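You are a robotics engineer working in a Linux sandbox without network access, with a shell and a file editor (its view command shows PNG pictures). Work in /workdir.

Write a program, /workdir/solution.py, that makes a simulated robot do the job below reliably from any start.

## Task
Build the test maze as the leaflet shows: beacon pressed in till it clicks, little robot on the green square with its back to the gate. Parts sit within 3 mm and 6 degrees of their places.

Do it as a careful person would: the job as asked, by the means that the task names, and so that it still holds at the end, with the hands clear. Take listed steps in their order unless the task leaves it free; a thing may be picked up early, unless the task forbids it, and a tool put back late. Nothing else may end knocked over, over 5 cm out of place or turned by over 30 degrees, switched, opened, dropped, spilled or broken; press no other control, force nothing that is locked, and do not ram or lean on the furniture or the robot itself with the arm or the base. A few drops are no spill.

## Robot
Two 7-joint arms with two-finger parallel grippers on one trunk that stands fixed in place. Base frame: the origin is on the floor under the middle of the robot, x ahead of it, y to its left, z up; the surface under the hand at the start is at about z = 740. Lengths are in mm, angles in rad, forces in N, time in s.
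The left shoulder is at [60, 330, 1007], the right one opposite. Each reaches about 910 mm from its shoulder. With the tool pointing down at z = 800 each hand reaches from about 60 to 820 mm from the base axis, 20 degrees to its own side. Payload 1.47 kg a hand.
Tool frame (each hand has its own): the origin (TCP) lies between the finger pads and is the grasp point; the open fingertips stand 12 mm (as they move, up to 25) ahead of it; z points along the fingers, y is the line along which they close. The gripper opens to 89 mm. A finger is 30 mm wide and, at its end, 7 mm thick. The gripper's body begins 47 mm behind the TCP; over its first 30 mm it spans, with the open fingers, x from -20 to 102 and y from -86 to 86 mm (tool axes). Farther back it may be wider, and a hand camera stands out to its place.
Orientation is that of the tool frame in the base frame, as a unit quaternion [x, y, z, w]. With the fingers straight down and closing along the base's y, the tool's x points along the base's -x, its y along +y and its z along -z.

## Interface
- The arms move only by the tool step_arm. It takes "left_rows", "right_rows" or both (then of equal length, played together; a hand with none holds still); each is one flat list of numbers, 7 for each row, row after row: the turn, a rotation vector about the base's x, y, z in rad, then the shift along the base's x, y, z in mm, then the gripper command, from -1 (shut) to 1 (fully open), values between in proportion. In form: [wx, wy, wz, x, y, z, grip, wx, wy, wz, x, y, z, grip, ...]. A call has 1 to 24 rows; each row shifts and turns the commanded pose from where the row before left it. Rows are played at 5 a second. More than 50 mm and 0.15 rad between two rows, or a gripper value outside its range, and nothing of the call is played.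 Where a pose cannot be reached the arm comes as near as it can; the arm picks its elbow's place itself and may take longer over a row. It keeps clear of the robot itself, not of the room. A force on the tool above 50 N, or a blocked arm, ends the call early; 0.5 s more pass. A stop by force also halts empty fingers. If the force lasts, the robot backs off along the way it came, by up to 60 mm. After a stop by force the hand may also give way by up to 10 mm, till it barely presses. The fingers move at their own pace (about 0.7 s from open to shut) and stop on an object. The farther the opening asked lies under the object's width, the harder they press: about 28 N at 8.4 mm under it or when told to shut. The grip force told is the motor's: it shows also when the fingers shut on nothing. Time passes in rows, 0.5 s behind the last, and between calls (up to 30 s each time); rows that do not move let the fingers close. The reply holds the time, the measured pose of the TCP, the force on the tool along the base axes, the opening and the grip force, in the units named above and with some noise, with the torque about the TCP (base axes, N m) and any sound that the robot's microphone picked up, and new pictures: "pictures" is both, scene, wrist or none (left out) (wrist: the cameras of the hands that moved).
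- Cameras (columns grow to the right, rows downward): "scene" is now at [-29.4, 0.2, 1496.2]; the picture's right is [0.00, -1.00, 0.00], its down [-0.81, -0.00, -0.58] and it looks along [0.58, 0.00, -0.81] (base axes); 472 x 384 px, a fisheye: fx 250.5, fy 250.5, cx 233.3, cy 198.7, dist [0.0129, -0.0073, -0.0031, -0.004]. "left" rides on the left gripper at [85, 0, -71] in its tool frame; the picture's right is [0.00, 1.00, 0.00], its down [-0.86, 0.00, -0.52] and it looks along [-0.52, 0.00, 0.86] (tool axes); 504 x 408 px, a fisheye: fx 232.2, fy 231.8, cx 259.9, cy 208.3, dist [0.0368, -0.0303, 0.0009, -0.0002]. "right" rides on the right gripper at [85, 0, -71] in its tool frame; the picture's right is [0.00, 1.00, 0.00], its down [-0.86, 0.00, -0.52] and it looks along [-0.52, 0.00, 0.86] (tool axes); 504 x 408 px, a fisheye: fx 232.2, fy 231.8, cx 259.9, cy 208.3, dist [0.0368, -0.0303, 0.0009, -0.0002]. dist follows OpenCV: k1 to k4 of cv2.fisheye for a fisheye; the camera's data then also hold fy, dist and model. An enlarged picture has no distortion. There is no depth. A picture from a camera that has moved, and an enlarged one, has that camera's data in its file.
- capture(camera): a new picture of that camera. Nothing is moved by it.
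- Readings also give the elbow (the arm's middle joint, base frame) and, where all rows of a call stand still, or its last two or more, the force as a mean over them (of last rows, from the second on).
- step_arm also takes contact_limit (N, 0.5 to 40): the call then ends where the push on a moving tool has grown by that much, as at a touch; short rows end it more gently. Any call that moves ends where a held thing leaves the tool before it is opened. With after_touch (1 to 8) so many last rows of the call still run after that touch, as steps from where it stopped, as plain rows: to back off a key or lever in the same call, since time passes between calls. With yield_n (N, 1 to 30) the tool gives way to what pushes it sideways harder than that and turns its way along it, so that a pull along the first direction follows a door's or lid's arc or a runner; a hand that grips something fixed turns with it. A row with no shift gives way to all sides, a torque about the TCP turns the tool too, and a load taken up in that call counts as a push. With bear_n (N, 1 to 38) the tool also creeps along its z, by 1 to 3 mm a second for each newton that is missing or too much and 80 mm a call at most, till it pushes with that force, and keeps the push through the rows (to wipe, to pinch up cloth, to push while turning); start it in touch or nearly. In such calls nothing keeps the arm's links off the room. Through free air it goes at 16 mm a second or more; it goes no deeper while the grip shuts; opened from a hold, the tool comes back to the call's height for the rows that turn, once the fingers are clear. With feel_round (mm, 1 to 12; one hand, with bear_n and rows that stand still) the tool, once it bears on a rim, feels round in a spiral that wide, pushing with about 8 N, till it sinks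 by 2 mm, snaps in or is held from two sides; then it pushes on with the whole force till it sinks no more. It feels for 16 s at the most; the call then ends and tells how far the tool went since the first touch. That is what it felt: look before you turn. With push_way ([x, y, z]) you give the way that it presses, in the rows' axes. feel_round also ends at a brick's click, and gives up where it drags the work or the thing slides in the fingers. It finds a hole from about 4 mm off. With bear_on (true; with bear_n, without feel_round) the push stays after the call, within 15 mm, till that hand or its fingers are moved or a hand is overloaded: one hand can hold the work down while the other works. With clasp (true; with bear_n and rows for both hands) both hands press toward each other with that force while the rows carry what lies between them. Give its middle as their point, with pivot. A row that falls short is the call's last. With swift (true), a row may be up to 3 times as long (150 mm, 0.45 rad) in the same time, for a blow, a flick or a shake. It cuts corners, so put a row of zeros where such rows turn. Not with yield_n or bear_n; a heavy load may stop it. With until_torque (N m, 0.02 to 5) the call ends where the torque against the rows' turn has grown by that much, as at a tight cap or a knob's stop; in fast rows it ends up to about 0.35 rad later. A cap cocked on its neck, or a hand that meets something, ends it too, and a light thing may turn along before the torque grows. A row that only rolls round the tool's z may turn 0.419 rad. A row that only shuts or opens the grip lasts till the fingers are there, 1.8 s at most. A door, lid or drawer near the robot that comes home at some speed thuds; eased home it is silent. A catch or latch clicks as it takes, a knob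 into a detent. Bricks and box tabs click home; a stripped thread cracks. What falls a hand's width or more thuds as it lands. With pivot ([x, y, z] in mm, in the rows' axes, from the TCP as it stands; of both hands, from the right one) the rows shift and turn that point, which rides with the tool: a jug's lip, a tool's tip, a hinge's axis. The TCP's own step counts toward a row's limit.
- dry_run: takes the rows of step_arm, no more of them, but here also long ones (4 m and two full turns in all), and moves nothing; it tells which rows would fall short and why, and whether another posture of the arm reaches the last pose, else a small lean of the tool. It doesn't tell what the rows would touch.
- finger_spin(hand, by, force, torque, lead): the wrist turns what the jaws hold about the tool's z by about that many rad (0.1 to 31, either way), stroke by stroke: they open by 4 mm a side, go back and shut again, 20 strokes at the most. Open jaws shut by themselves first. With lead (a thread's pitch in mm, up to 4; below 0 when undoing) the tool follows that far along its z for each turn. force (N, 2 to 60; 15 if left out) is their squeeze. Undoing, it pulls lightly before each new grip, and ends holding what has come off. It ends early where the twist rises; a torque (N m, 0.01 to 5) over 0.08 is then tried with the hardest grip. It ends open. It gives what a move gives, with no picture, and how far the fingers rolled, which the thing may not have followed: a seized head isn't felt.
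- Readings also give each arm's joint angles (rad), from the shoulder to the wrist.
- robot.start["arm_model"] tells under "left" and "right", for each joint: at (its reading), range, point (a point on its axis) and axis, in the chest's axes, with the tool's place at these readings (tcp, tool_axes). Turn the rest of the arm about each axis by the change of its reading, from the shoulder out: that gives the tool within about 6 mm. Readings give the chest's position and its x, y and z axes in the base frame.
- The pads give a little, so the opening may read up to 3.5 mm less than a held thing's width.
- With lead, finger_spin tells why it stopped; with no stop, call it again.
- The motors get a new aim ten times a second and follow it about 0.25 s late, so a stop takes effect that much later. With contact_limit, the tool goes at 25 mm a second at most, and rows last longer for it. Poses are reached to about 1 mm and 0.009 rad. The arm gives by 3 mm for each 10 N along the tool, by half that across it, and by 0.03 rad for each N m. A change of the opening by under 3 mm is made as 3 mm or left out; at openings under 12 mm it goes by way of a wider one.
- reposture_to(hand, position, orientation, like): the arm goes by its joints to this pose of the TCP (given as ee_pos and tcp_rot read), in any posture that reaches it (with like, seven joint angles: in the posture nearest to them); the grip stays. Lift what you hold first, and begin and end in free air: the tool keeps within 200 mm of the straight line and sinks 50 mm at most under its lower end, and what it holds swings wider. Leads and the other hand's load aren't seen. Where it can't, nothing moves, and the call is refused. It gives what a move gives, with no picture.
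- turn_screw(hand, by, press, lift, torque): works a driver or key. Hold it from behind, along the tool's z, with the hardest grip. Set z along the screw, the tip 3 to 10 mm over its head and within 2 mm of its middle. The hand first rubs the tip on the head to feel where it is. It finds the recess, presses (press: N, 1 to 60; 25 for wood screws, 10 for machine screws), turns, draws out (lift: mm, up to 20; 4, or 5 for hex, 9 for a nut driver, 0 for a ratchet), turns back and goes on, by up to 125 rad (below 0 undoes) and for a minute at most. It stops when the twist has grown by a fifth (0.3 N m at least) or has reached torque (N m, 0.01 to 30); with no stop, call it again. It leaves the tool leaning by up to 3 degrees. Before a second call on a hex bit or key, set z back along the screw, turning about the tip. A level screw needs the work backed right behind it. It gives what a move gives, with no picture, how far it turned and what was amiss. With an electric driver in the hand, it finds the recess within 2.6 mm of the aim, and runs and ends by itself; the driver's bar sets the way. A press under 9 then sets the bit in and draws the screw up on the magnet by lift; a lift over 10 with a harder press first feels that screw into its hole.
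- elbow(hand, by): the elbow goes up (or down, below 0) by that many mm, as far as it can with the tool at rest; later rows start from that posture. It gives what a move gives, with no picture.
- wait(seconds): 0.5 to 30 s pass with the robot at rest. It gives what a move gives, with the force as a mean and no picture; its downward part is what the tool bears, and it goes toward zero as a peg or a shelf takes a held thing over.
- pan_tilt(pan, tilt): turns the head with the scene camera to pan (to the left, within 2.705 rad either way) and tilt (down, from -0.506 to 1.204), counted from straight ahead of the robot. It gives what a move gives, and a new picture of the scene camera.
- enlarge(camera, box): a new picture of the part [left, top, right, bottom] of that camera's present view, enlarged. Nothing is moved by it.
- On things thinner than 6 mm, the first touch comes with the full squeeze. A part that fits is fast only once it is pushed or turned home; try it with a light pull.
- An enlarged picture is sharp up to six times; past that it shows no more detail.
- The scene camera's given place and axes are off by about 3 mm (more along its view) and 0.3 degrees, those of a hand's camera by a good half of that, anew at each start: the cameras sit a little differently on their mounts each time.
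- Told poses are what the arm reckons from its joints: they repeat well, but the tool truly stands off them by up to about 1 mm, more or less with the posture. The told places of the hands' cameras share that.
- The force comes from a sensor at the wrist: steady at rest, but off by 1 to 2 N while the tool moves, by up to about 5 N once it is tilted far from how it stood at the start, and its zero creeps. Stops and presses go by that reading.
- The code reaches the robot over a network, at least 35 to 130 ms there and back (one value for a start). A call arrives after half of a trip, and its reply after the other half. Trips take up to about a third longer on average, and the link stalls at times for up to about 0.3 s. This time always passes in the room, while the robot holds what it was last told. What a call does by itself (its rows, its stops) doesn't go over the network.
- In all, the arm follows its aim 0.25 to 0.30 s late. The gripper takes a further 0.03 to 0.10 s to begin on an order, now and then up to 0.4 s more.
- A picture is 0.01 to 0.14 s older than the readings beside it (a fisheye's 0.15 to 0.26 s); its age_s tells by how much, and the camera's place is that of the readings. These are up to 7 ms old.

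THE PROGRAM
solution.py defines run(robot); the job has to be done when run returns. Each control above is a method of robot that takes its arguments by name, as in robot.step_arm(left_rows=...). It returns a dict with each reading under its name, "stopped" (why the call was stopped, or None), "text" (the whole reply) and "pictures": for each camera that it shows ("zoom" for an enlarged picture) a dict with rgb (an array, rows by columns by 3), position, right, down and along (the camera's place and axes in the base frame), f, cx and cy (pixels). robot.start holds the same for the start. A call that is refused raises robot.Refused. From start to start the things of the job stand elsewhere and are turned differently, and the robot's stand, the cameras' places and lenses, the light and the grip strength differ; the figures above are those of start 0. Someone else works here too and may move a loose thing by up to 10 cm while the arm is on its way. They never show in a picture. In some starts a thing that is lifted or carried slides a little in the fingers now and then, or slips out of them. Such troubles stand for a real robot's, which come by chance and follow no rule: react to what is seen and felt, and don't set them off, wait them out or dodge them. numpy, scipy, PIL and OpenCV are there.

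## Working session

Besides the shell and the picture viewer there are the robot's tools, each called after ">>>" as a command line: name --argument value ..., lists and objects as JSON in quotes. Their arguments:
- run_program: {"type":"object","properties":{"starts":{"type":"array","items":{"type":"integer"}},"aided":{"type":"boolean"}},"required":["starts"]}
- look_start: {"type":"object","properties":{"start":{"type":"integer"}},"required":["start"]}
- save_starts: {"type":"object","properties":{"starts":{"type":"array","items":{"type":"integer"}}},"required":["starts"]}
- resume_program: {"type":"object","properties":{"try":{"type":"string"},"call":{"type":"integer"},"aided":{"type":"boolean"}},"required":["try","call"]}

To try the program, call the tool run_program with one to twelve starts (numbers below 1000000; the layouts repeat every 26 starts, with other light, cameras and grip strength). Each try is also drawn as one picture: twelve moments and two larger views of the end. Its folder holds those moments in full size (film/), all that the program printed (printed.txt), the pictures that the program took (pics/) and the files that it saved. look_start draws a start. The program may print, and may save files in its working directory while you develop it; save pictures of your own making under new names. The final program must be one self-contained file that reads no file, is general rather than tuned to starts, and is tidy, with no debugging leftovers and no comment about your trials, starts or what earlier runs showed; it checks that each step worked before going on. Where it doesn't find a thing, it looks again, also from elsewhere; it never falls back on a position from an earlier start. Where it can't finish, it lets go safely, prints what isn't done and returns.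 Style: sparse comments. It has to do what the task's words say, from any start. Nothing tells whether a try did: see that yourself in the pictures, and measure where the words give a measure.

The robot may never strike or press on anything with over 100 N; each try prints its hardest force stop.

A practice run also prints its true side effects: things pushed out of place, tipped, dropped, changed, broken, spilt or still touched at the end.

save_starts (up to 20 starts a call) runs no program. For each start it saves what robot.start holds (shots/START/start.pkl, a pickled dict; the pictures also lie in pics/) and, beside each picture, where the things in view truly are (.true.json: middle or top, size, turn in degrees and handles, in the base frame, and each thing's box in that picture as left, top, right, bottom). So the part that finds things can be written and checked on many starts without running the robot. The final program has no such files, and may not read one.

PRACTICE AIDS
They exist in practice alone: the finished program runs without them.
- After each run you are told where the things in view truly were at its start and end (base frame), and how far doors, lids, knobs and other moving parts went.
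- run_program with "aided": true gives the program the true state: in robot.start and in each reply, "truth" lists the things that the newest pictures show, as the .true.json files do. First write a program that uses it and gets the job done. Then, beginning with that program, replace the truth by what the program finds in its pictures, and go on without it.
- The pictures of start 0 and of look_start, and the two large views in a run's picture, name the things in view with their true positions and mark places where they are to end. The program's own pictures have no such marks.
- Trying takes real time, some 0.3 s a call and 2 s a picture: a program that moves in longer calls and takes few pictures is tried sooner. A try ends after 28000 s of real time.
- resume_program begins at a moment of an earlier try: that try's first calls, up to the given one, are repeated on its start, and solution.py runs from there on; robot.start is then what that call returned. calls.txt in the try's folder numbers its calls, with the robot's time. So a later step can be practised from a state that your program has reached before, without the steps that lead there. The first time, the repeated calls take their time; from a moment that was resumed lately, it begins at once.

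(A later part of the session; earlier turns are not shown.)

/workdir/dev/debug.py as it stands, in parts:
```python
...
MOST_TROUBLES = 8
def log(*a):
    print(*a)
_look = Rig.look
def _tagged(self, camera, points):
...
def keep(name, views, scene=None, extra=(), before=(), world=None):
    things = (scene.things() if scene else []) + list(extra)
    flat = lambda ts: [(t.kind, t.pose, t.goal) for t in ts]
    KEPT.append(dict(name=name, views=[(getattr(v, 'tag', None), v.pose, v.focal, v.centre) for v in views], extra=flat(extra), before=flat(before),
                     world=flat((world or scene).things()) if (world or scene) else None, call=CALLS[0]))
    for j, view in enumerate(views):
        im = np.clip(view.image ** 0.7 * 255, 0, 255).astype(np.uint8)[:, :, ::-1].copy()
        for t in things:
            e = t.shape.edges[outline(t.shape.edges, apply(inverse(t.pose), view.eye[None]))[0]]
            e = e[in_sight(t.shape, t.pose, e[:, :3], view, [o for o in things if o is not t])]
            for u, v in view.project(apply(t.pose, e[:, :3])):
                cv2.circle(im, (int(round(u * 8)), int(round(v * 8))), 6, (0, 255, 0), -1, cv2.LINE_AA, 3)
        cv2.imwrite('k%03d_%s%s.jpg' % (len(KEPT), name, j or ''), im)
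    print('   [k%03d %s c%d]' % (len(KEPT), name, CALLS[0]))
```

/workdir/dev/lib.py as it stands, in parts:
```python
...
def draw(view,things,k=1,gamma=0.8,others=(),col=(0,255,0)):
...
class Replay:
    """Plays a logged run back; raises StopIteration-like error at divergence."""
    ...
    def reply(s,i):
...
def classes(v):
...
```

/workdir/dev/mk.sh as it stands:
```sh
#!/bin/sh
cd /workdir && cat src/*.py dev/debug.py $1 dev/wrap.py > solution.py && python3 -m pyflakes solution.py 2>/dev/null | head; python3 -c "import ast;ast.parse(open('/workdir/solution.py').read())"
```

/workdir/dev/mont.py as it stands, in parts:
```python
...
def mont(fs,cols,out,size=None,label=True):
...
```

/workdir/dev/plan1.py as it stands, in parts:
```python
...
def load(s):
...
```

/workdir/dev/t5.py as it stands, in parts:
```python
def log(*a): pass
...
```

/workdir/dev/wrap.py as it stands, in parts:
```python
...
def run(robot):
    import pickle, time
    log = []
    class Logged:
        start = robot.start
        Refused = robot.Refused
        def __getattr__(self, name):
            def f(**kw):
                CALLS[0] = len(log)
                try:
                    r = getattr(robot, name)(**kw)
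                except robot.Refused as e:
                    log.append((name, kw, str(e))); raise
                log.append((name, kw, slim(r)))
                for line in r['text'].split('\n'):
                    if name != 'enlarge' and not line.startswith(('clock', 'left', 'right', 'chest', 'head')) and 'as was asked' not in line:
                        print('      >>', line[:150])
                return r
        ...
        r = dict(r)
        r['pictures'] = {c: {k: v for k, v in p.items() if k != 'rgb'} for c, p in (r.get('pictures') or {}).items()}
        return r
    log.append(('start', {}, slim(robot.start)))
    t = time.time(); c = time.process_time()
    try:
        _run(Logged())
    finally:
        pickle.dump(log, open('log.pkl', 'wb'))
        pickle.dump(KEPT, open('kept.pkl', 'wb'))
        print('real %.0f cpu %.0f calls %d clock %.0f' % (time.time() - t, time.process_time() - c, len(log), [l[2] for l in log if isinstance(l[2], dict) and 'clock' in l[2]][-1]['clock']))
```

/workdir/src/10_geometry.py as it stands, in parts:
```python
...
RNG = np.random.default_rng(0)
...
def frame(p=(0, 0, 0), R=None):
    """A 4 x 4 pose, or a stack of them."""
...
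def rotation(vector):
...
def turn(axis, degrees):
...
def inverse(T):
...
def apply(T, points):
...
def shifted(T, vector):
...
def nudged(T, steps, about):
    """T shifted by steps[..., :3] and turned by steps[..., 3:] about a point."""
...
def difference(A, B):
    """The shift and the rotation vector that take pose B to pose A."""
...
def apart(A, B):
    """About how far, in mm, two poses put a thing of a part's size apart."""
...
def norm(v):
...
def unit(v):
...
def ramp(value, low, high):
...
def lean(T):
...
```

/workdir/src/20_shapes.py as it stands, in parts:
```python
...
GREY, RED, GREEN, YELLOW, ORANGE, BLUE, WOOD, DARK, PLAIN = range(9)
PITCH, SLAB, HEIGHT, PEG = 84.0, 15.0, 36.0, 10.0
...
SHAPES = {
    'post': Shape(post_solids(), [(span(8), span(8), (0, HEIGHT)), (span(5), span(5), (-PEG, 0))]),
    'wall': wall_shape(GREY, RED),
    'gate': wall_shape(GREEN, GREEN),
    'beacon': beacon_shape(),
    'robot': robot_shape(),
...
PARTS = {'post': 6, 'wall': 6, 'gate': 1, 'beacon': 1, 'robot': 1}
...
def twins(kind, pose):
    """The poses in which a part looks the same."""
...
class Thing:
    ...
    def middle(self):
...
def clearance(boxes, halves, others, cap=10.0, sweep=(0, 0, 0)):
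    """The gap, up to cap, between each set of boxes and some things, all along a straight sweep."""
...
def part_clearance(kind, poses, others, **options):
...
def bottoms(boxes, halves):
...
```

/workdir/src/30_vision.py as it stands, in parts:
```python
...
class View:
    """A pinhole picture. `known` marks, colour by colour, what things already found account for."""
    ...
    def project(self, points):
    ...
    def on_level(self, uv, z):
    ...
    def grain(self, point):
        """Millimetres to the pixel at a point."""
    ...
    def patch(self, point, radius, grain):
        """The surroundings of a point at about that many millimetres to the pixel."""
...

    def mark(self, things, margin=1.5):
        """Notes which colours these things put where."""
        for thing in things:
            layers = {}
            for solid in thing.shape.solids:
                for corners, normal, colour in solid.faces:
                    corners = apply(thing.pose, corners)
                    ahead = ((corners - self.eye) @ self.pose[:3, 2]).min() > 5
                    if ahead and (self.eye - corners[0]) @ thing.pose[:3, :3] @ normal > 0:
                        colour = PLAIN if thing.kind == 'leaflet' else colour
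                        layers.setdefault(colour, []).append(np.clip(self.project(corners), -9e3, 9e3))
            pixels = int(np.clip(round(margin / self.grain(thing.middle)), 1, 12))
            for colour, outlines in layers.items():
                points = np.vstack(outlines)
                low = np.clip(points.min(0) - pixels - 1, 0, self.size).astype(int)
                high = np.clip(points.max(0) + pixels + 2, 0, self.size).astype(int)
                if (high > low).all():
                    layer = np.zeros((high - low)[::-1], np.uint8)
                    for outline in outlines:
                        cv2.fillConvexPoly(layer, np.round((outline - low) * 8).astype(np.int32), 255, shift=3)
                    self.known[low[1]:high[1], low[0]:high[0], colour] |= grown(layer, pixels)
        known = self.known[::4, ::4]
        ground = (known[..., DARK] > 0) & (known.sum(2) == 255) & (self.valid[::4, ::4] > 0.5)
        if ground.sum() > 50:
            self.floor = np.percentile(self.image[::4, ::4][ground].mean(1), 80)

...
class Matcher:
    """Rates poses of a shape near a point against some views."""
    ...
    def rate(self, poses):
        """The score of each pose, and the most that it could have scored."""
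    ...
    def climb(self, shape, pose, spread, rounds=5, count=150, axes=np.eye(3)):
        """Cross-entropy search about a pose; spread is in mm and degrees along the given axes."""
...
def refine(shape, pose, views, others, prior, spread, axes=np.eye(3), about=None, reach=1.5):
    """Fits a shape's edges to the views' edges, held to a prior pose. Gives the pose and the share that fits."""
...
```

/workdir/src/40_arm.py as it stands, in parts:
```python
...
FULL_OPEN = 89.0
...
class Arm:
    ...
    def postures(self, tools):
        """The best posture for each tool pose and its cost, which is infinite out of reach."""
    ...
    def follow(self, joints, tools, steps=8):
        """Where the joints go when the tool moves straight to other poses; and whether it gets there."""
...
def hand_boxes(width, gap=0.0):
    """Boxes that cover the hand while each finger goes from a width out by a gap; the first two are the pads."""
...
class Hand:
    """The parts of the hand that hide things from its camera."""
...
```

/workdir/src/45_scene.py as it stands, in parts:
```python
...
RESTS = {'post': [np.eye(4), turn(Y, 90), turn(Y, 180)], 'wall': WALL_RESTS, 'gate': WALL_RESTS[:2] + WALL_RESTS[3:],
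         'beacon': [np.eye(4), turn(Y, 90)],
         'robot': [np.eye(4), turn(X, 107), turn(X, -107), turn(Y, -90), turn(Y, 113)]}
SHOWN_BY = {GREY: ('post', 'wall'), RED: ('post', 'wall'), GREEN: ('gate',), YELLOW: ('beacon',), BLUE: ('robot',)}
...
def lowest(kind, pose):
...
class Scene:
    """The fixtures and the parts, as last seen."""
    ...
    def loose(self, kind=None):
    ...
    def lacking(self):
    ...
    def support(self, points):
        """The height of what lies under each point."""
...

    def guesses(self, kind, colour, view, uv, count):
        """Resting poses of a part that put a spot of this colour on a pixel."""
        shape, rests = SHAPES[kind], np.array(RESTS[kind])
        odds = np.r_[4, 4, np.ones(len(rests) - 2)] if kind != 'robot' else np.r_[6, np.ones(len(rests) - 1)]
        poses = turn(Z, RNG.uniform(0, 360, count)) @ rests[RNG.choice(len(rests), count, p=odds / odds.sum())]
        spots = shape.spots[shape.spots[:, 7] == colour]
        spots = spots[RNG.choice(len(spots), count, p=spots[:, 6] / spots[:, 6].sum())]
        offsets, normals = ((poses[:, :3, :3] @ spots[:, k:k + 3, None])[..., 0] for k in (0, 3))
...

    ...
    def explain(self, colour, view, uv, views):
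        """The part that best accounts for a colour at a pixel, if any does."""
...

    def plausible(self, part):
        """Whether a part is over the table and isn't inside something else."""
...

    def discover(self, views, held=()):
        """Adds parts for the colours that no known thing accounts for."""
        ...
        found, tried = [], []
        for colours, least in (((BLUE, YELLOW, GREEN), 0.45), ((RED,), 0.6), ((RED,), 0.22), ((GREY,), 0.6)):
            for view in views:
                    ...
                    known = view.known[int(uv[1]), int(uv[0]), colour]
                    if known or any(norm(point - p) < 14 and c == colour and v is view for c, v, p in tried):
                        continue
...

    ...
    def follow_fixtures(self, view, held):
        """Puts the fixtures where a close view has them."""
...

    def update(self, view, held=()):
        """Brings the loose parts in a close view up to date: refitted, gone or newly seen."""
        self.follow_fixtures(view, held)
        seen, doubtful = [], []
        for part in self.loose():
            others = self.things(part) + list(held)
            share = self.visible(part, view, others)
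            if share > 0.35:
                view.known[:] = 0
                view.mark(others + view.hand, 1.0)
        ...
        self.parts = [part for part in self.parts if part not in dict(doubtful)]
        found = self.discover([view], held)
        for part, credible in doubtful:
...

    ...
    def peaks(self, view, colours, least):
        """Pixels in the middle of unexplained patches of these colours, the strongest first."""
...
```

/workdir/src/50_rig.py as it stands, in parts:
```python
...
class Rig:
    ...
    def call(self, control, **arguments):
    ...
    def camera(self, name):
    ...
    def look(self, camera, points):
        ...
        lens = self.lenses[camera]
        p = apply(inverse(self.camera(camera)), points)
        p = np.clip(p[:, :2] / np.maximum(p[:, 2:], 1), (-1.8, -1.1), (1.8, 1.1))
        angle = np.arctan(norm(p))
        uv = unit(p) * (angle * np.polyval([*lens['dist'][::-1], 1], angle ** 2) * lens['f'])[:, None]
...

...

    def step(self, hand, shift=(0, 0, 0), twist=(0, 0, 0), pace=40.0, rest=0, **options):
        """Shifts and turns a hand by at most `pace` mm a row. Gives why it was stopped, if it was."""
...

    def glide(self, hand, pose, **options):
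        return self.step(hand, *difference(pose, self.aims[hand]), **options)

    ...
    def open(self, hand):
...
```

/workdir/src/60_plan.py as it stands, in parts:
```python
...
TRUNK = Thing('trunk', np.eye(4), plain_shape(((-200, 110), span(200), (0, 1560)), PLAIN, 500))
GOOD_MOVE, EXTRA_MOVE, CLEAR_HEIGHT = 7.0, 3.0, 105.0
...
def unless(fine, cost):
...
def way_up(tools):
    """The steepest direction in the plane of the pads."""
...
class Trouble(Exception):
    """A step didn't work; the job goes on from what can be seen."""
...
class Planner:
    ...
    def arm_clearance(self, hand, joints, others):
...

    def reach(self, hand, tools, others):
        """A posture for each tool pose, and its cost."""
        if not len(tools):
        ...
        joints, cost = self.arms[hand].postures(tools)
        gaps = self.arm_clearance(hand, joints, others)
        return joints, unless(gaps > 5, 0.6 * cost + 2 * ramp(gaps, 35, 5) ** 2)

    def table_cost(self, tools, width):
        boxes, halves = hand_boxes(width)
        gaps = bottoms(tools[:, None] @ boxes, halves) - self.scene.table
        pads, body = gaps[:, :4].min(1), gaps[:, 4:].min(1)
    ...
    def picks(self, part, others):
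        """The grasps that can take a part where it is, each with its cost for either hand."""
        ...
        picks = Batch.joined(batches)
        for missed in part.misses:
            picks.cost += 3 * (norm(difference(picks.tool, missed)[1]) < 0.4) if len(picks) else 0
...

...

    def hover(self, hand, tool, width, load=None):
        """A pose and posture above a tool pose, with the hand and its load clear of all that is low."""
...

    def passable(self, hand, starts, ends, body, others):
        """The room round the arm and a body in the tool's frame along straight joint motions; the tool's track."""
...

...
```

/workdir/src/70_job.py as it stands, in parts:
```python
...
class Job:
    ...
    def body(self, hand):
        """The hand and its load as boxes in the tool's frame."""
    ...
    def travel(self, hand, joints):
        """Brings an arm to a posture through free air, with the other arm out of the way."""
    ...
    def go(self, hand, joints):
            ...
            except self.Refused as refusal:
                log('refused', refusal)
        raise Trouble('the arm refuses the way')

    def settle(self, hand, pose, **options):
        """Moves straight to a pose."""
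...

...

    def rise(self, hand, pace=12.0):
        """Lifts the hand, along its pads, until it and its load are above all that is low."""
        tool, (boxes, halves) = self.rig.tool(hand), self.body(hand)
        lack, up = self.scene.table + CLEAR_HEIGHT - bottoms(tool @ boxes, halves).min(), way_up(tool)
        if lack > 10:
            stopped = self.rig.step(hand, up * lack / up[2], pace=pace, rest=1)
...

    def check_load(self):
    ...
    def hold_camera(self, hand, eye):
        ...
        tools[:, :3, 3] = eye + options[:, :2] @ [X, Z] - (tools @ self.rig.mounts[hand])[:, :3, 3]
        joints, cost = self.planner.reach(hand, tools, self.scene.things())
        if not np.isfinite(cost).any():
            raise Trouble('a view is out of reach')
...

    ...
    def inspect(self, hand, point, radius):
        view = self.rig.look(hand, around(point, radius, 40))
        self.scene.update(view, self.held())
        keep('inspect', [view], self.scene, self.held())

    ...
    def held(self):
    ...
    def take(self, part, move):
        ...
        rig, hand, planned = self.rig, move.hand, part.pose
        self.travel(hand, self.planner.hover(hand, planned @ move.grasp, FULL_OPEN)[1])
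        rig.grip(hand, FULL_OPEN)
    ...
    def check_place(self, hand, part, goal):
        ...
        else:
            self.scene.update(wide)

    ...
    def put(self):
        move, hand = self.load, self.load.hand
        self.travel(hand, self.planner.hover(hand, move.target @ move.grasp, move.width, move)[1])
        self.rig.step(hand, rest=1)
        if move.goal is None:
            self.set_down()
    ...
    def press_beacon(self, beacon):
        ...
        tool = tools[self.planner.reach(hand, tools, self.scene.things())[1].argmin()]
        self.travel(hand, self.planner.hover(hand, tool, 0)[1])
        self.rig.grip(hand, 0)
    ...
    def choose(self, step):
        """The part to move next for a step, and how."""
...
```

```bash
cd /workdir; nproc; for d in runs/011_*; do echo $d $(stat -c '%y' $d/pics/000_scene.png $d/log.pkl $d/film.png | cut -c12-19) $(tail -1 $d/printed.txt); done; python3 - <<'E'
import pickle,collections
L=pickle.load(open('/workdir/runs/015_start0/log.pkl','rb'))
print(collections.Counter(l[0] for l in L))
E
```

```text
2
runs/011_start27 00:00:00 02:43:43 00:00:00 real 40 cpu 2 calls 47 clock 39
runs/011_start28 00:00:00 02:43:43 00:00:00 real 41 cpu 2 calls 47 clock 42
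runs/011_start29 00:00:00 02:43:02 00:00:00 real 53 cpu 2 calls 47 clock 41
runs/011_start30 00:00:00 02:43:21 00:00:00 real 51 cpu 2 calls 47 clock 38
runs/011_start31 00:00:00 02:42:57 00:00:00 real 49 cpu 2 calls 47 clock 38
runs/011_start32 00:00:00 02:43:00 00:00:00 real 50 cpu 2 calls 47 clock 38
runs/011_start33 00:00:00 02:42:55 00:00:00 real 47 cpu 2 calls 47 clock 37
runs/011_start34 00:00:00 02:43:38 00:00:00 real 40 cpu 2 calls 47 clock 37
runs/011_start35 00:00:00 02:43:20 00:00:00 real 51 cpu 2 calls 47 clock 40
runs/011_start36 00:00:00 02:43:25 00:00:00 real 52 cpu 2 calls 47 clock 38
runs/011_start37 00:00:00 02:43:40 00:00:00 real 41 cpu 2 calls 47 clock 40
runs/011_start38 00:00:00 02:43:25 00:00:00 real 53 cpu 2 calls 47 clock 43
Counter({'enlarge': 145, 'step_arm': 143, 'reposture_to': 86, 'pan_tilt': 3, 'start': 1})
```

```bash
cd /workdir && cat >> dev/lib.py <<'E'
class Kept:
    def __init__(s,d):
        s.d=d if d.startswith('/') else glob.glob('/workdir/runs/'+d+'*')[0]; s.items=pickle.load(open(s.d+'/kept.pkl','rb')); s.R=Replay(s.d)
    def view(s,k,j=0):
        tag,pose,f,c=s.items[k-1]['views'][j]; call,cam,gain,tool,width=tag
        v=View(s.R.reply(call)['pictures']['zoom']['rgb']*(gain/np.float32(255)),pose,f,c)
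        v.hand=[Hand(tool,width)] if tool is not None else []; v.tool=tool; v.width=width
        return v
    def things(s,k,key='world'):
        out=[]
        for kind,pose,goal in s.items[k-1][key] or []:
            t=Thing(kind,pose); t.goal=goal; t.quality=.7; out.append(t)
        return out
    def scene(s,k):
        th=s.things(k); sc=Scene(th[0]); sc.fixtures=[t for t in th if t.kind not in PARTS]; sc.parts=[t for t in th if t.kind in PARTS]
        return sc
def bgr(v,g=0.8): return np.clip(v.image**g*255,0,255).astype(np.uint8)[:,:,::-1].copy()
E
cat > dev/d1.py <<'E'
exec(open('/workdir/dev/lib.py').read())
K=Kept('015')
out=[]
for k in (32,34,41,52,53):
    v=K.view(k); sc=K.scene(k); v.mark(sc.things()+v.hand,2.5)
    print(k,v.floor,[str(p) for p in sc.loose()], sc.peaks(v,(GREY,),0.3)[:3])
    out+=[draw(v,sc.loose(),1),classes(v)]
v=K.view(32); print(v.image[340:346,215:235:4].mean(0), v.image[300,220], v.image[300,100])
mont(out,4,'/workdir/pics/m.png',420)
E
python3 dev/d1.py
```

```text
32 0.22248964 ['wall at [479, -209, 757]', 'wall at [698, -238, 762]', 'wall at [872, -178, 757]', 'wall at [375, -326, 759]', 'wall at [387, -218, 757]', 'post at [708, 224, 763]', 'robot at [531, 497, 765]', 'beacon at [436, 416, 752]', 'gate at [463, -304, 757]', 'wall at [784, -274, 757]'] [(0, array([466.77, 351.35])), (0, array([468.01, 351.35])), (0, array([469.25, 351.35]))]
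34 0.14067654 ['robot at [529, 498, 765]', 'wall at [479, -211, 756]', 'wall at [699, -237, 762]', 'wall at [787, -276, 757]', 'wall at [874, -180, 756]', 'wall at [389, -220, 757]', 'post at [532, -68, 763]', 'beacon at [428, 422, 750]', 'wall at [373, -327, 756]', 'post at [501, 357, 745]', 'gate at [463, -304, 756]'] [(0, array([251., 142.])), (0, array([239., 142.])), (0, array([253., 146.]))]
41 0.31035164 ['robot at [531, 498, 764]', 'wall at [479, -211, 756]', 'wall at [699, -237, 762]', 'wall at [787, -276, 757]', 'wall at [874, -180, 756]', 'wall at [389, -220, 757]', 'wall at [373, -327, 756]', 'gate at [463, -304, 756]', 'beacon at [435, 416, 750]'] [(0, array([280.4 , 204.74])), (0, array([272.84, 168.8 ])), (0, array([308.78, 185.82]))]
52 None ['wall at [479, -211, 756]', 'wall at [699, -237, 762]', 'wall at [787, -276, 757]', 'wall at [874, -180, 756]', 'wall at [373, -327, 756]', 'gate at [463, -304, 756]', 'wall at [556, -19, 785]', 'robot at [530, 498, 764]', 'beacon at [480, 434, 750]'] [(0, array([167.28, 215.93])), (0, array([156.05, 143.58])), (0, array([184.74, 146.07]))]
53 0.24177553 ['wall at [480, -210, 756]', 'wall at [787, -276, 757]', 'wall at [373, -327, 756]', 'gate at [465, -304, 756]', 'robot at [530, 498, 764]', 'beacon at [480, 434, 750]', 'wall at [700, -239, 764]', 'wall at [874, -178, 756]'] [(0, array([  3., 265.])), (0, array([ 46., 270.])), (0, array([ 69., 273.]))]
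[[0.62 0.56 0.51]
 [0.62 0.57 0.51]
 [0.6  0.55 0.49]
 [0.58 0.53 0.48]
 [0.56 0.51 0.46]] [0.2  0.19 0.18] [0.51 0.52 0.52]
```

View /workdir/pics/m.png

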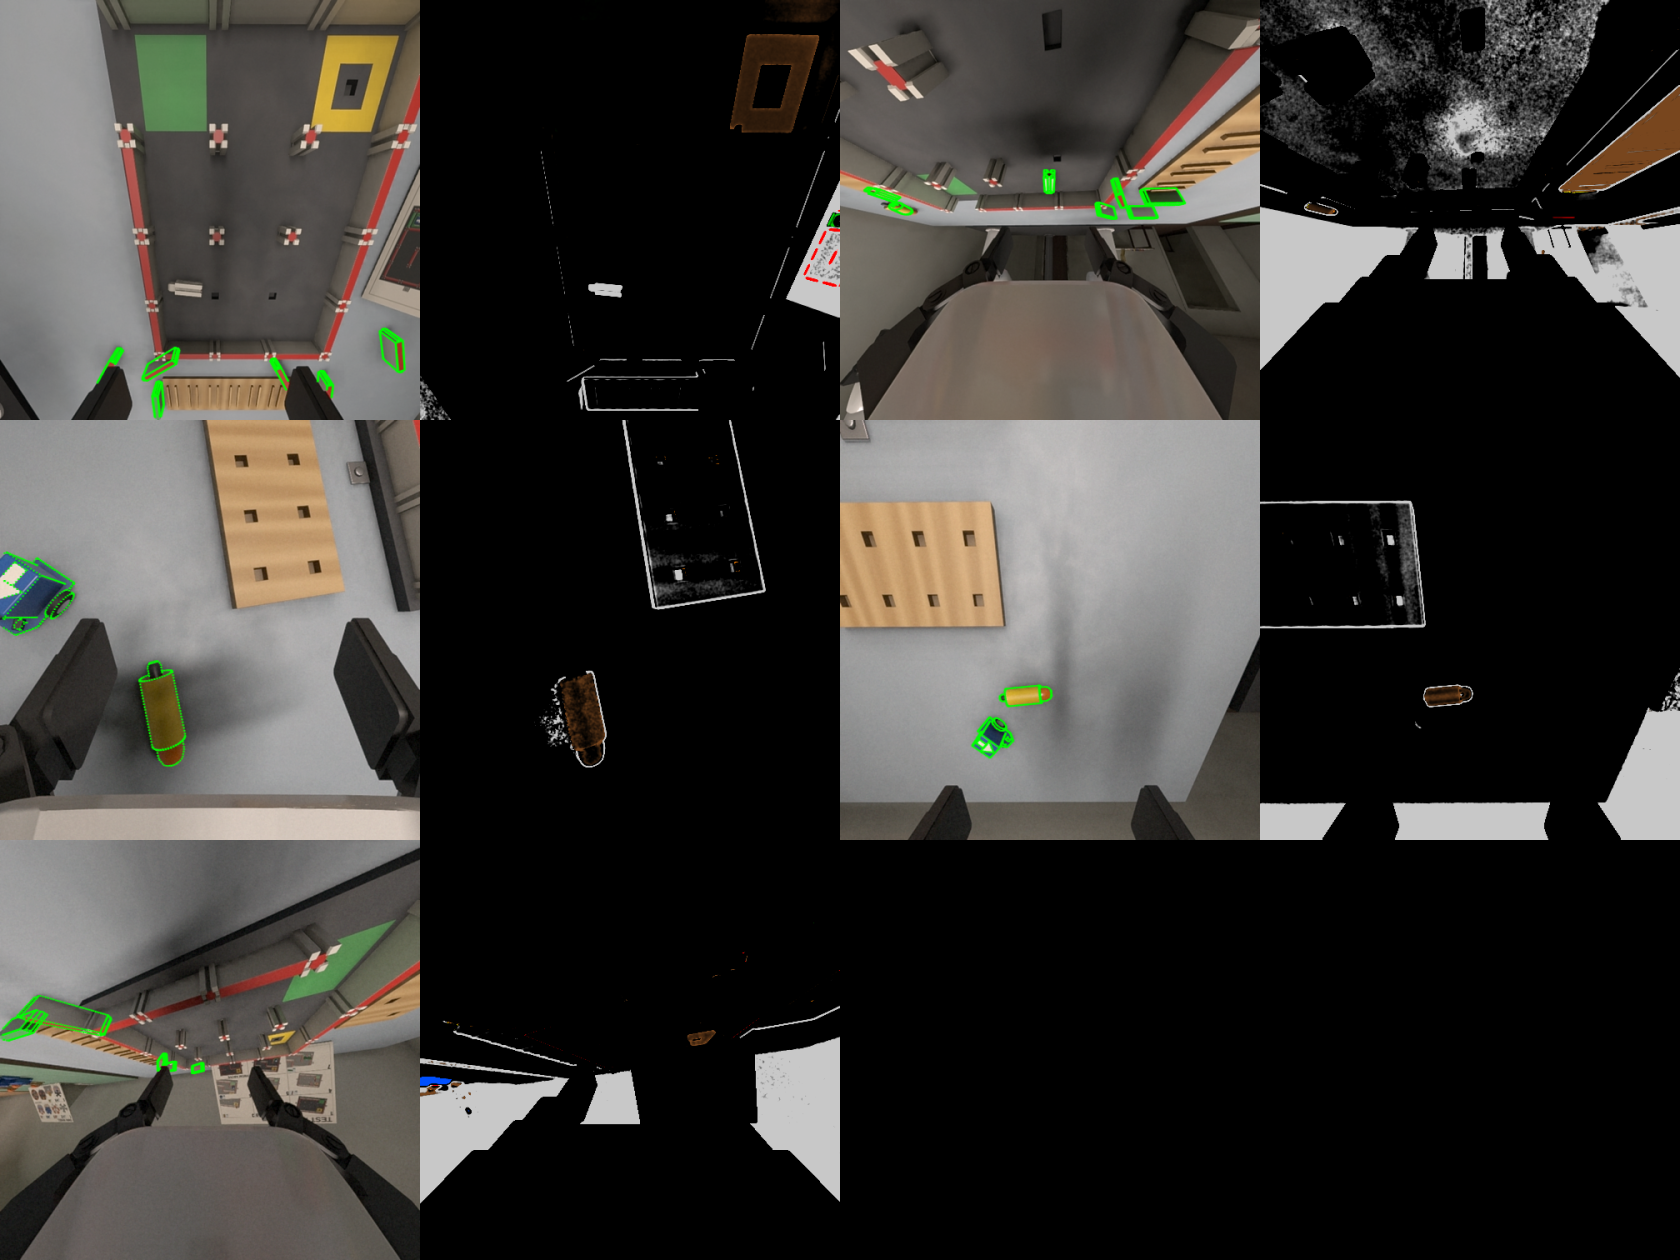

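```bash
cd /workdir && cat > dev/d1.py <<'E'
exec(open('/workdir/dev/lib.py').read())
K=Kept('015')
v=K.view(32); sc=K.scene(32); v.mark(sc.things()+v.hand,2.5)
pk=sc.peaks(v,(GREY,),0.6); print(len(pk),[p[1].round().tolist() for p in pk[:12]], [p[1].round().tolist() for p in pk if p[1][0]<300])
of=sc.fit
def f(kind,pose,*a):
    p=of(kind,pose,*a); print(kind,apply(pose,SHAPES[kind].middle[None]),p.middle,lean(p.pose),p.score,p.quality,sc.plausible(p)); return p
sc.fit=f
for i in range(3): print(sc.explain(GREY,v,np.array([207.,325]),[v]))
print(v.size)
E
python3 dev/d1.py
```

```text
75 [[467.0, 351.0], [468.0, 351.0], [469.0, 351.0], [470.0, 353.0], [472.0, 353.0], [474.0, 354.0], [475.0, 354.0], [478.0, 355.0], [479.0, 355.0], [480.0, 356.0], [482.0, 356.0], [483.0, 356.0]] [[231.0, 348.0], [195.0, 470.0]]
post [[529.35 -70.34 755.44]] [529.47 -72.12 757.48] 94.66500848208838 1104.1458983775829 0.8949865574740035 False
post [[530.75 -65.61 762.55]] [530.99 -67.87 763.9 ] 92.60602637349874 1134.5081962993916 0.721025763403728 True
post at [531, -68, 764]
post [[527.31 -68.49 755.29]] [529.57 -71.61 757.59] 94.4124351898407 1140.2513859385801 0.8322825491871716 False
post [[531.01 -72.48 752.35]] [530.53 -73.9  746.96] 89.89252223012386 472.9954060410678 0.6617541103663285 False
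post [[525.21 -64.15 766.98]] [531.02 -66.67 767.17] 95.73267304921336 1109.6617882227026 0.7106795698443905 True
post at [531, -67, 767]
post [[529.47 -69.84 757.09]] [529.72 -71.83 758.7 ] 94.6612308287102 1231.9779467633996 0.8971166373145574 False
post [[531.06 -65.95 762.91]] [531.05 -67.95 763.54] 91.3422079696755 1123.2042126821793 0.7196267507312144 True
post [[528.7  -68.29 760.27]] [529.79 -68.75 760.22] 100.88311520280139 1053.2708226727932 0.6680199103598412 False
post at [531, -68, 764]
[504 504]
```

```bash
cd /workdir && mkdir -p old && cp -r src old/src_$(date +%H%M) && python3 - <<'E'
def sub(p,*pairs):
    s=open(p).read()
    for a,b in pairs:
        assert s.count(a)==1,(p,a,s.count(a))
        s=s.replace(a,b)
    open(p,'w').write(s)
def between(p,a,b,new):
    s=open(p).read(); i=s.index(a); j=s.index(b,i) if b else len(s)
    open(p,'w').write(s[:i]+new+s[j:])
open('/workdir/dev/ed.py','w').write('''def sub(p,*pairs):
    p='/workdir/src/'+p if not p.startswith('/') else p
    s=open(p).read()
    for a,b in pairs:
        assert s.count(a)==1,(p,a,s.count(a))
        s=s.replace(a,b)
    open(p,'w').write(s)
def between(p,a,b,new):
    p='/workdir/src/'+p if not p.startswith('/') else p
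    s=open(p).read(); i=s.index(a); j=s.index(b,i) if b else len(s)
    open(p,'w').write(s[:i]+new+s[j:])
''')
exec(open('/workdir/dev/ed.py').read())

sub('30_vision.py',("""                    corners = apply(thing.pose, corners)
                    ahead = ((corners - self.eye) @ self.pose[:3, 2]).min() > 5
                    if ahead and (self.eye - corners[0]) @ thing.pose[:3, :3] @ normal > 0:
                        colour = PLAIN if thing.kind == 'leaflet' else colour
                        layers.setdefault(colour, []).append(np.clip(self.project(corners), -9e3, 9e3))
""","""                    corners = self.ahead(apply(thing.pose, corners))
                    if len(corners) and (self.eye - corners[0]) @ thing.pose[:3, :3] @ normal > 0:
                        colour = PLAIN if thing.kind == 'leaflet' else colour
                        layers.setdefault(colour, []).append(np.clip(self.project(corners), -3e4, 3e4))
"""),
('''    def mark(self, things, margin=1.5):''','''    def ahead(self, corners):
        """The part of a polygon that lies in front of the camera."""
        depths = (corners - self.eye) @ self.pose[:3, 2] - 15
        if depths.min() > 0:
            return corners
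        kept = []
        for a, b, s, t in zip(corners, np.roll(corners, -1, 0), depths, np.roll(depths, -1)):
            kept += [a] * int(s > 0) + ([a + (b - a) * s / (s - t)] if s * t < 0 else [])
        return np.array(kept)

    def mark(self, things, margin=1.5):'''))

between('50_rig.py','        p = apply(inverse(self.camera(camera)), points)','        angle = np.arctan','''        rays = unit(apply(inverse(self.camera(camera)), points))
        middle = unit(rays.mean(0))
        aside = rays - np.outer(rays @ middle, middle)
        rays = middle + unit(aside) * np.tan(np.minimum(np.arccos((rays @ middle).clip(-1, 1)), 0.7))[:, None]
        p = np.clip(rays[:, :2] / np.maximum(rays[:, 2:], 0.01), (-1.8, -1.1), (1.8, 1.1))
''')
between('50_rig.py','    def step(self, hand','    def glide(','''    def rows(self, hand, moves):
        grip = np.clip(2 * self.openings[hand] / FULL_OPEN - 1, -1, 1)
        return {hand + '_rows': np.c_[moves, np.full(len(moves), grip)].ravel().tolist()}

    def play(self, hand, moves, rest=0, **options):
        """Plays rows of turn and shift, and keeps track of the commanded pose. Gives why it was stopped, if it was."""
        moves = np.vstack([moves, np.zeros((rest, 6))])
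        for some in np.split(moves, range(24, len(moves), 24)):
            stopped = self.call('step_arm', **self.rows(hand, some), **options)['stopped']
            aim, tool = self.aims[hand], self.tool(hand)
            for move in some:
                aim = nudged(aim, np.roll(move, 3), aim[:3, 3])
            if stopped and 'line' in stopped:
                way = unit(some[0, 3:])
                aim = shifted(aim, way * (way @ (tool - aim)[:3, 3]))
            lost = apart(aim, tool) > (4 if stopped or 'contact_limit' not in options else 15)
            self.aims[hand] = tool if lost or 'measured' in (stopped or '') else aim
            if stopped or lost:
                return stopped
        return None

    def step(self, hand, shift=(0, 0, 0), twist=(0, 0, 0), pace=40.0, **options):
        """Shifts and turns a hand by at most `pace` mm a row."""
        move = np.r_[twist, shift]
        count = int(max(1, np.ceil(norm(move[3:]) / pace), np.ceil(norm(move[:3]) / min(0.12, pace / 150))))
        return self.play(hand, np.tile(move / count, (count, 1)), **options)

    def can_trace(self, hand, poses):
        moves = np.hstack(difference(poses[1:], poses[:-1])[::-1])
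        return 'every row is in reach' in self.robot.dry_run(**self.rows(hand, moves))['text']

    def trace(self, hand, poses, pace):
        """Moves a hand through poses, easing in and out."""
        poses = np.vstack([self.aims[hand][None], poses[1:]])
        shifts, twists = difference(poses[1:], poses[:-1])
        marks = np.r_[0, np.cumsum(np.maximum(norm(shifts) / pace, norm(twists) / 0.11) + 1e-6)]
        paces = np.r_[0.3, 0.7, np.ones(int(marks[-1])), 0.7, 0.3]
        places = np.interp(np.r_[0, np.cumsum(paces)] / paces.sum() * marks[-1], marks, np.arange(len(marks)))
        legs = np.minimum(places.astype(int), len(shifts) - 1)
        shares = (places - legs)[:, None]
        poses = frame(poses[legs, :3, 3] + shares * shifts[legs], rotation(shares * twists[legs]) @ poses[legs, :3, :3])
        return self.play(hand, np.hstack(difference(poses[1:], poses[:-1])[::-1]), rest=1)

''')

sub('60_plan.py',
("""        gaps = self.arm_clearance(hand, joints, others)
        return joints, unless(gaps > 5, 0.6 * cost + 2 * ramp(gaps, 35, 5) ** 2)""",
"""        gaps = self.arm_clearance(hand, joints, others)
        cost = unless(gaps > 5, 0.6 * cost + 2 * ramp(gaps, 35, 5) ** 2)
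        fine = np.isfinite(cost)
        if lift and fine.any():
            cost[fine] += unless(self.arms[hand].follow(joints[fine], shifted(tools[fine], lift * way_up(tools[fine])), 3)[1], 0)
        return joints, cost"""),
("    def reach(self, hand, tools, others):\n        \"\"\"A posture for each tool pose, and its cost.\"\"\"","    def reach(self, hand, tools, others, lift=CLEAR_HEIGHT):\n        \"\"\"A posture for each tool pose from which the hand can rise, and its cost.\"\"\""),
("""        for missed in part.misses:""","""        picks.cost += 2.5 * ramp(-picks.tool[:, 2, 0], 0.2, 0.75)
        for missed in part.misses:"""))
between('60_plan.py','    def hover(','    def passable(','''    def clear_level(self, loaded):
        """The height to keep above: a load goes just over the tallest part, an empty hand where it sees well."""
        tops = [apply(thing.pose, thing.shape.corners)[:, 2].max() for thing in self.scene.parts + [self.scene.board]]
        return max(max(tops) + 20, self.scene.table + CLEAR_HEIGHT * (not loaded))

    def hover(self, hand, tool, width, load=None):
        """The posture above a tool pose, with the hand and its load clear of all that is low."""
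        boxes, halves = hand_boxes(width)
        low = bottoms(tool @ boxes, halves).min()
        if load:
            low = min(low, lowest(load.kind, tool @ inverse(load.grasp)))
        up, arm = way_up(tool), self.arms[hand]
        above = shifted(tool, up * max(20, self.clear_level(load) - low) / up[2])
        joints, cost = arm.postures(np.array([tool, above]))
        followed, fine = arm.follow(joints[:1], above[None])
        if not np.isfinite(cost[0]) or not (fine[0] or np.isfinite(cost[1])):
            raise Trouble('a pose is out of reach')
        return followed[0] if fine[0] else joints[1]

    def tracks(self, hand, start, end, final, body, others):
        """Low, short series of tool poses from one posture toward another, after which the hand can go on to `final`."""
        arm, shares = self.arms[hand], np.linspace(0, 1, 24)[:, None]
        curved = arm.tool(start + shares * (end - start))
        shift, twist = difference(curved[-1], curved[0])
        line = curved[0, :3, 3] + shares * shift
        for tools in (frame(line, rotation(shares * twist) @ curved[0, :3, :3]), frame(line, curved[:, :3, :3]), curved):
            low = bottoms(tools[:, None] @ body[0], body[1]).min(1)
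            tools[:, 2, 3] += np.linspace(low[0], low[-1], len(low)) - low
            joints, fine = [start], clearance(tools[:, None] @ body[0], body[1], others + [TRUNK, self.idle[hand]]).min() > 6
            for tool in [*tools[1:], final] if fine else []:
                (posture,), (reached,) = arm.follow(joints[-1][None], tool[None], 3)
                joints.append(posture)
                fine &= reached
            if fine and self.arm_clearance(hand, np.array(joints), others).min() > 3:
                yield tools

''')

between('45_scene.py','    def guesses(','    def plausible(','''    def gap_under(self, kind, poses):
        """How far each pose is above the table, the board or a holder."""
        corners = apply(poses, SHAPES[kind].corners)
        return (corners[..., 2] - self.support(corners.reshape(-1, 3)).reshape(corners.shape[:-1])).min(-1)

    def guesses(self, kind, colour, view, uv, count, tumbled):
        """Poses of a part that put a spot of this colour on a pixel: at rest, or lying anyhow."""
        shape, rests = SHAPES[kind], np.array(RESTS[kind])
        odds = np.r_[4, 4, np.ones(len(rests) - 2)] if kind != 'robot' else np.r_[6, np.ones(len(rests) - 1)]
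        poses = turn(Z, RNG.uniform(0, 360, count)) @ rests[RNG.choice(len(rests), count, p=odds / odds.sum())]
        raised = RNG.choice([0, 6, SLAB], count, p=[0.4, 0.2, 0.4]).astype(float)
        if tumbled:
            poses = frame(R=Rotation.from_quat(RNG.standard_normal((count, 4))).as_matrix())
            raised += RNG.uniform(-HEIGHT, HEIGHT, count).clip(0) * (raised == SLAB)
        spots = shape.spots[shape.spots[:, 7] == colour]
        spots = spots[RNG.choice(len(spots), count, p=spots[:, 6] / spots[:, 6].sum())]
        offsets, normals = ((poses[:, :3, :3] @ spots[:, k:k + 3, None])[..., 0] for k in (0, 3))
        ray, heights = view.rays(uv), offsets[:, 2] - lowest(kind, poses)
        poses[:, :3, 3] = view.eye + ray * ((self.table + raised + heights - view.eye[2]) / ray[2])[:, None] - offsets
        under = self.support(apply(poses, shape.middle[None])[:, 0]) - self.table
        return poses[(normals @ ray < 0.2) & np.where(under > 0, raised >= under - 2, raised <= 6 * tumbled)]

    def fit(self, kind, pose, views, spread, others):
        """A part fitted from a rough pose, with its score and the share of the most that it could score."""
        shape, part = SHAPES[kind], Thing(kind, pose)
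        radius = shape.radius + 3 * spread[0]
        matcher = Matcher(views, part.middle, radius, 0.9)
        patches = [patch for patch in (view.patch(part.middle, radius, 0.2) for view in views) if patch]
        if not matcher.layers:
            return part
        eye = min(patches, key=lambda patch: patch.grain(part.middle)).eye

        def rated(start, play):
            pose, share = refine(shape, start, patches, others, start, play)
            score, most = matcher.choose(shape, 250, pose, others).rate(pose[None])
            return (score[0] / most[0] + share) / 2, score[0], pose

        climbed = matcher.choose(shape, 120, pose, others).climb(shape, pose, spread, 6, 200)
        best = max((rated(start, (2, 2, 2, 3, 3, 5)) for start in (pose, climbed)), key=lambda fit: fit[0])
        level = self.grounded(kind, self.upright(kind, best[2]), eye)
        if level is not None:
            climbed = matcher.choose(shape, 120, level, others).climb(shape, level, (1.5, 1.5, 0, 0, 0, 3), 4, 120)
            resting = max((rated(start, (2, 2, 0.4, 0.1, 0.1, 5)) for start in (level, climbed)), key=lambda fit: fit[0])
            propped = part_clearance(kind, shifted(resting[2], 5 * Z)[None], others)[0] < 1.5
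            if resting[0] > best[0] - (0.04 if propped else 0.2):
                best = resting
        part.quality, part.score, pose = best
        grounded = self.grounded(kind, pose, eye)
        part.pose = pose if grounded is None or abs(grounded - pose)[2, 3] < 1 else grounded
        if kind == 'beacon':
            part.pose = min(twins(kind, part.pose), key=lambda twin: twin[2, 0])
        return part

    @staticmethod
    def upright(kind, pose):
        """The pose turned level, if that changes it little."""
        ups = [Z, unit(pose[2, :3] * (1, 1, 0))] if kind == 'beacon' else [Z, -Z, X, -X, Y, -Y]
        up = pose[:3, :3] @ max(ups, key=lambda u: pose[2, :3] @ u)
        if up[2] < np.cos(np.radians(25)):
            return None
        return nudged(pose, np.r_[0, 0, 0, unit(np.cross(up, Z)) * np.arccos(min(up[2], 1))],
                      apply(pose, SHAPES[kind].middle[None])[0])

    def grounded(self, kind, pose, eye):
        """The pose moved along the line of sight until it touches the ground, if the eye could mistake the two."""
        if pose is None:
            return None
        sight = eye - apply(pose, SHAPES[kind].middle[None])[0]
        shift = -self.gap_under(kind, pose) * sight / max(sight[2], 1)
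        return shifted(pose, shift) if norm(shift) < 1.5 + 0.035 * norm(sight) else None

    def explain(self, colour, view, uv, views):
        """The part that best accounts for a colour at a pixel, if any does."""
        point = view.on_level(uv, self.table + 25)
        matcher, parts = Matcher(views, point, 95, 1.6), []
        for tumbled in (False, True):
            trials = []
            for kind in SHOWN_BY[colour]:
                if tumbled and kind not in self.lacking():
                    continue
                shape, spread = SHAPES[kind], (3, 3, 3, 10, 10, 10) if tumbled else (3, 3, 2, 4, 4, 8)
                guesses = self.guesses(kind, colour, view, uv, 30000 if tumbled else 8000, tumbled)
                poses = matcher.choose(shape, 110).best(guesses)[:400]
                poses = poses[part_clearance(kind, poses, self.things()) > -7]
                for _ in range(6 if tumbled else 3):
                    if len(poses):
                        pose = matcher.climb(shape, poses[0], spread, 5, 120)
                        trials.append((matcher.rate(pose[None])[0][0], kind, pose))
                        moves = norm(apply(poses, shape.middle[None])[:, 0] - apply(poses[0], shape.middle[None]))
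                        poses = poses[(moves > 8) | (poses[:, :3, 2] @ poses[0, :3, 2] < 0.8)]
            trials = sorted(trials, key=lambda trial: -trial[0])
            parts += [self.fit(kind, pose, views, (1.5, 1.5, 2, 4, 4, 4), self.things())
                      for score, kind, pose in trials[:3 + 2 * tumbled] if score > max(50, 0.7 * trials[0][0])]
            parts = [part for part in parts if part.quality > (0.5 if colour == GREY else 0.28)
                     and part.score > 120 and self.plausible(part)]
            best = max(parts, key=lambda part: part.score * part.quality, default=None)
            if (best and best.quality > 0.65) or not trials or trials[0][0] < 120:
                break
        return best

''')
between('45_scene.py','    def discover(','        for colours, least','''    def discover(self, views, held=(), within=None):
        """Adds parts for the colours that no known thing accounts for."""
        for view in views:
            view.known[:] = 0
            view.mark(self.things() + view.hand + list(held), 2.5)
        found, tried = [], []
''')
sub('45_scene.py',
("""                    if known or any(""","""                    if known or (within and not within(point)) or any("""),
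('''    def update(self, view, held=()):
        """Brings the loose parts in a close view up to date: refitted, gone or newly seen."""
        self.follow_fixtures(view, held)
        seen, doubtful = [], []
''','''    def update(self, view, point, radius, held=()):
        """Brings the loose parts round a point up to date from a close view: refitted, gone or newly seen."""
        def within(place):
            return norm((place - point)[:2]) < radius + 25 and unit(view.eye - place)[2] > 0.3

        self.follow_fixtures(view, held)
        seen, doubtful = [], []
'''),
("            if share > 0.35:\n","            if share > 0.35 and within(part.middle):\n"),
("found = self.discover([view], held)","found = self.discover([view], held, within)"))

sub('70_job.py',
("self.scene.update(view, self.held())","self.scene.update(view, point, radius, self.held())"),
("            self.scene.update(wide)","            self.scene.update(wide, part.middle, 90)"),
("self.planner.hover(hand, planned @ move.grasp, FULL_OPEN)[1]","self.planner.hover(hand, planned @ move.grasp, FULL_OPEN)"),
("self.planner.hover(hand, tool, 0)[1]","self.planner.hover(hand, tool, 0)"),
("""        self.travel(hand, self.planner.hover(hand, move.target @ move.grasp, move.width, move)[1])
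        self.rig.step(hand, rest=1)
""","""        self.carry(move.target @ move.grasp)
"""),
("lack, up = self.scene.table + CLEAR_HEIGHT - bottoms(tool @ boxes, halves).min(), way_up(tool)\n        if lack > 10:","lack, up = self.planner.clear_level(self.load) + extra - bottoms(tool @ boxes, halves).min(), way_up(tool)\n        if lack > 5:"),
("def rise(self, hand, pace=12.0):","def rise(self, hand, pace=12.0, extra=0.0):"),
("joints, cost = self.planner.reach(hand, tools, self.scene.things())\n        if not","joints, cost = self.planner.reach(hand, tools, self.scene.things(), 0)\n        if not"),
("""                log('refused', refusal)
""","""                log('refused', refusal)
                self.rise(hand, extra=60 * (attempt + 1))
"""),
('''    def settle(self''','''    def carry(self, tool):
        """Brings the load over a pose of the tool: low and straight if the arm can, else by its joints."""
        rig, hand = self.rig, self.load.hand
        self.rise(hand)
        end = self.planner.hover(hand, tool, self.load.width, self.load)
        for track in self.planner.tracks(hand, rig.joints(hand), end, tool, self.body(hand), self.scene.things()):
            if rig.can_trace(hand, np.vstack([track, tool[None]])):
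                stopped = rig.trace(hand, track, 22)
                self.check_load()
                log('  carried', stopped, apart(track[-1], rig.tool(hand)), rig.joints(hand) - end)
                if stopped:
                    raise Trouble('the arm was stopped on its way')
                if apart(track[-1], rig.tool(hand)) < 5:
                    return
                break
            log('  dry run fails')
        log('  by joints')
        self.go(hand, end)
        rig.step(hand, rest=1)
        self.check_load()

    def settle(self'''))
E
python3 dev/d1.py && cat > dev/d2.py <<'E'
exec(open('/workdir/dev/lib.py').read())
K=Kept('015')
for k,prev in ((51,50),(57,56),(58,57),(50,49)):
    v=K.view(k); sc=K.scene(prev); b=sc.loose('beacon')[0]; v.mark(sc.things(b)+v.hand,1)
    for i in range(2):
        t=time.time(); p=sc.fit('beacon',b.pose,[v],(2.5,2.5,1,2,2,4),sc.things(b)); print(k,b.middle,p.middle,lean(p.pose),p.quality,time.time()-t)
E
python3 dev/d2.py
```

```text
2 [[231.0, 348.0], [195.0, 470.0]] [[231.0, 348.0], [195.0, 470.0]]
post [[531.07 -65.25 766.17]] [531.02 -68.3  761.89] 90.0005291406689 1154.9062101868685 0.7195876386892872 True
post [[532.61 -69.44 761.19]] [531.47 -68.33 761.89] 89.99780463236895 856.7473562241578 0.4913778519645158 True
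post [[526.   -65.21 763.97]] [531.03 -68.29 761.9 ] 90.00052507862496 1156.1721729514786 0.7176463003970339 True
post at [531, -68, 762]
post [[531.29 -65.32 766.24]] [531.02 -68.29 761.89] 90.00048736945458 1154.9079575423532 0.7195893777432621 True
post [[531.2  -66.05 763.4 ]] [531.01 -68.29 761.9 ] 90.00057133125291 1150.0758701156526 0.7204613369063093 True
post [[523.11 -66.37 763.15]] [531.02 -68.3  761.89] 90.00010797825348 1154.905708591441 0.7028266428119132 True
post at [531, -68, 762]
post [[530.82 -66.79 763.7 ]] [531.02 -68.29 761.89] 90.00051143707022 1154.9067954549344 0.7195880909528574 True
post [[529.23 -66.96 760.54]] [531.02 -68.29 761.89] 90.00047944705382 1154.087278190929 0.7193403940518547 True
post [[523.1  -65.59 763.38]] [531.03 -68.29 761.9 ] 89.99998080525712 1156.171132882446 0.7071749163654586 True
post at [531, -68, 762]
[504 504]
51 [436.02 415.72 750.15] [435.96 416.38 751.35] 89.91680595289995 0.6445010830278172 0.06311845779418945
51 [436.02 415.72 750.15] [435.93 416.42 751.36] 89.92185638163855 0.6313902072836308 0.05920124053955078
57 [480.63 434.06 750.53] [480.09 434.05 750.24] 89.99381430403676 0.7677200380423297 0.05568742752075195
57 [480.63 434.06 750.53] [480.09 434.05 750.24] 89.99410508856336 0.7689700447582003 0.0625770092010498
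58 [480.11 434.05 750.27] [480.38 434.26 750.48] 89.99021648158205 0.6588985550443456 0.04949235916137695
58 [480.11 434.05 750.27] [480.38 434.28 750.48] 89.99059576951957 0.6418960084079639 0.049526214599609375
50 [434.88 416.74 750.17] [435.47 415.71 750.77] 89.98878260576998 0.6982050849966461 0.04625225067138672
50 [434.88 416.74 750.17] [435.25 415.73 750.85] 89.98554353208183 0.704889690741457 0.04558277130126953
```

```bash
cd /workdir && python3 - <<'E'
exec(open('/workdir/dev/ed.py').read())
sub('/workdir/dev/debug.py',("def log(*a):\n    print(*a)\n","import builtins\ndef log(*a):\n    with open('debug.txt', 'a') as f: builtins.print(*a, file=f)\ndef print(*a):\n    log('!!', *a); builtins.print(*a)\n"),("    print('   [k%03d","    log('   [k%03d"))
s=open('/workdir/dev/wrap.py').read().replace("log = []","calls = []").replace("log.append","calls.append").replace("len(log)","len(calls)").replace("pickle.dump(log,","pickle.dump(calls,").replace("for l in log ","for l in calls ").replace("print('      >>'","log('      >>'").replace("name != 'enlarge' and","name != 'enlarge' and 'every row' not in line and")
open('/workdir/dev/wrap.py','w').write(s)
E
cat dev/wrap.py; dev/mk.sh
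```

```text
_run = run
def run(robot):
    import pickle, time
    calls = []
    class Logged:
        start = robot.start
        Refused = robot.Refused
        def __getattr__(self, name):
            def f(**kw):
                CALLS[0] = len(calls)
                try:
                    r = getattr(robot, name)(**kw)
                except robot.Refused as e:
                    calls.append((name, kw, str(e))); raise
                calls.append((name, kw, slim(r)))
                for line in r['text'].split('\n'):
                    if name != 'enlarge' and 'every row' not in line and not line.startswith(('clock', 'left', 'right', 'chest', 'head')) and 'as was asked' not in line:
                        log('      >>', line[:150])
                return r
            return f
    def slim(r):
        r = dict(r)
        r['pictures'] = {c: {k: v for k, v in p.items() if k != 'rgb'} for c, p in (r.get('pictures') or {}).items()}
        return r
    calls.append(('start', {}, slim(robot.start)))
    t = time.time(); c = time.process_time()
    try:
        _run(Logged())
    finally:
        pickle.dump(calls, open('log.pkl', 'wb'))
        pickle.dump(KEPT, open('kept.pkl', 'wb'))
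        print('real %.0f cpu %.0f calls %d clock %.0f' % (time.time() - t, time.process_time() - c, len(calls), [l[2] for l in calls if isinstance(l[2], dict) and 'clock' in l[2]][-1]['clock']))
```

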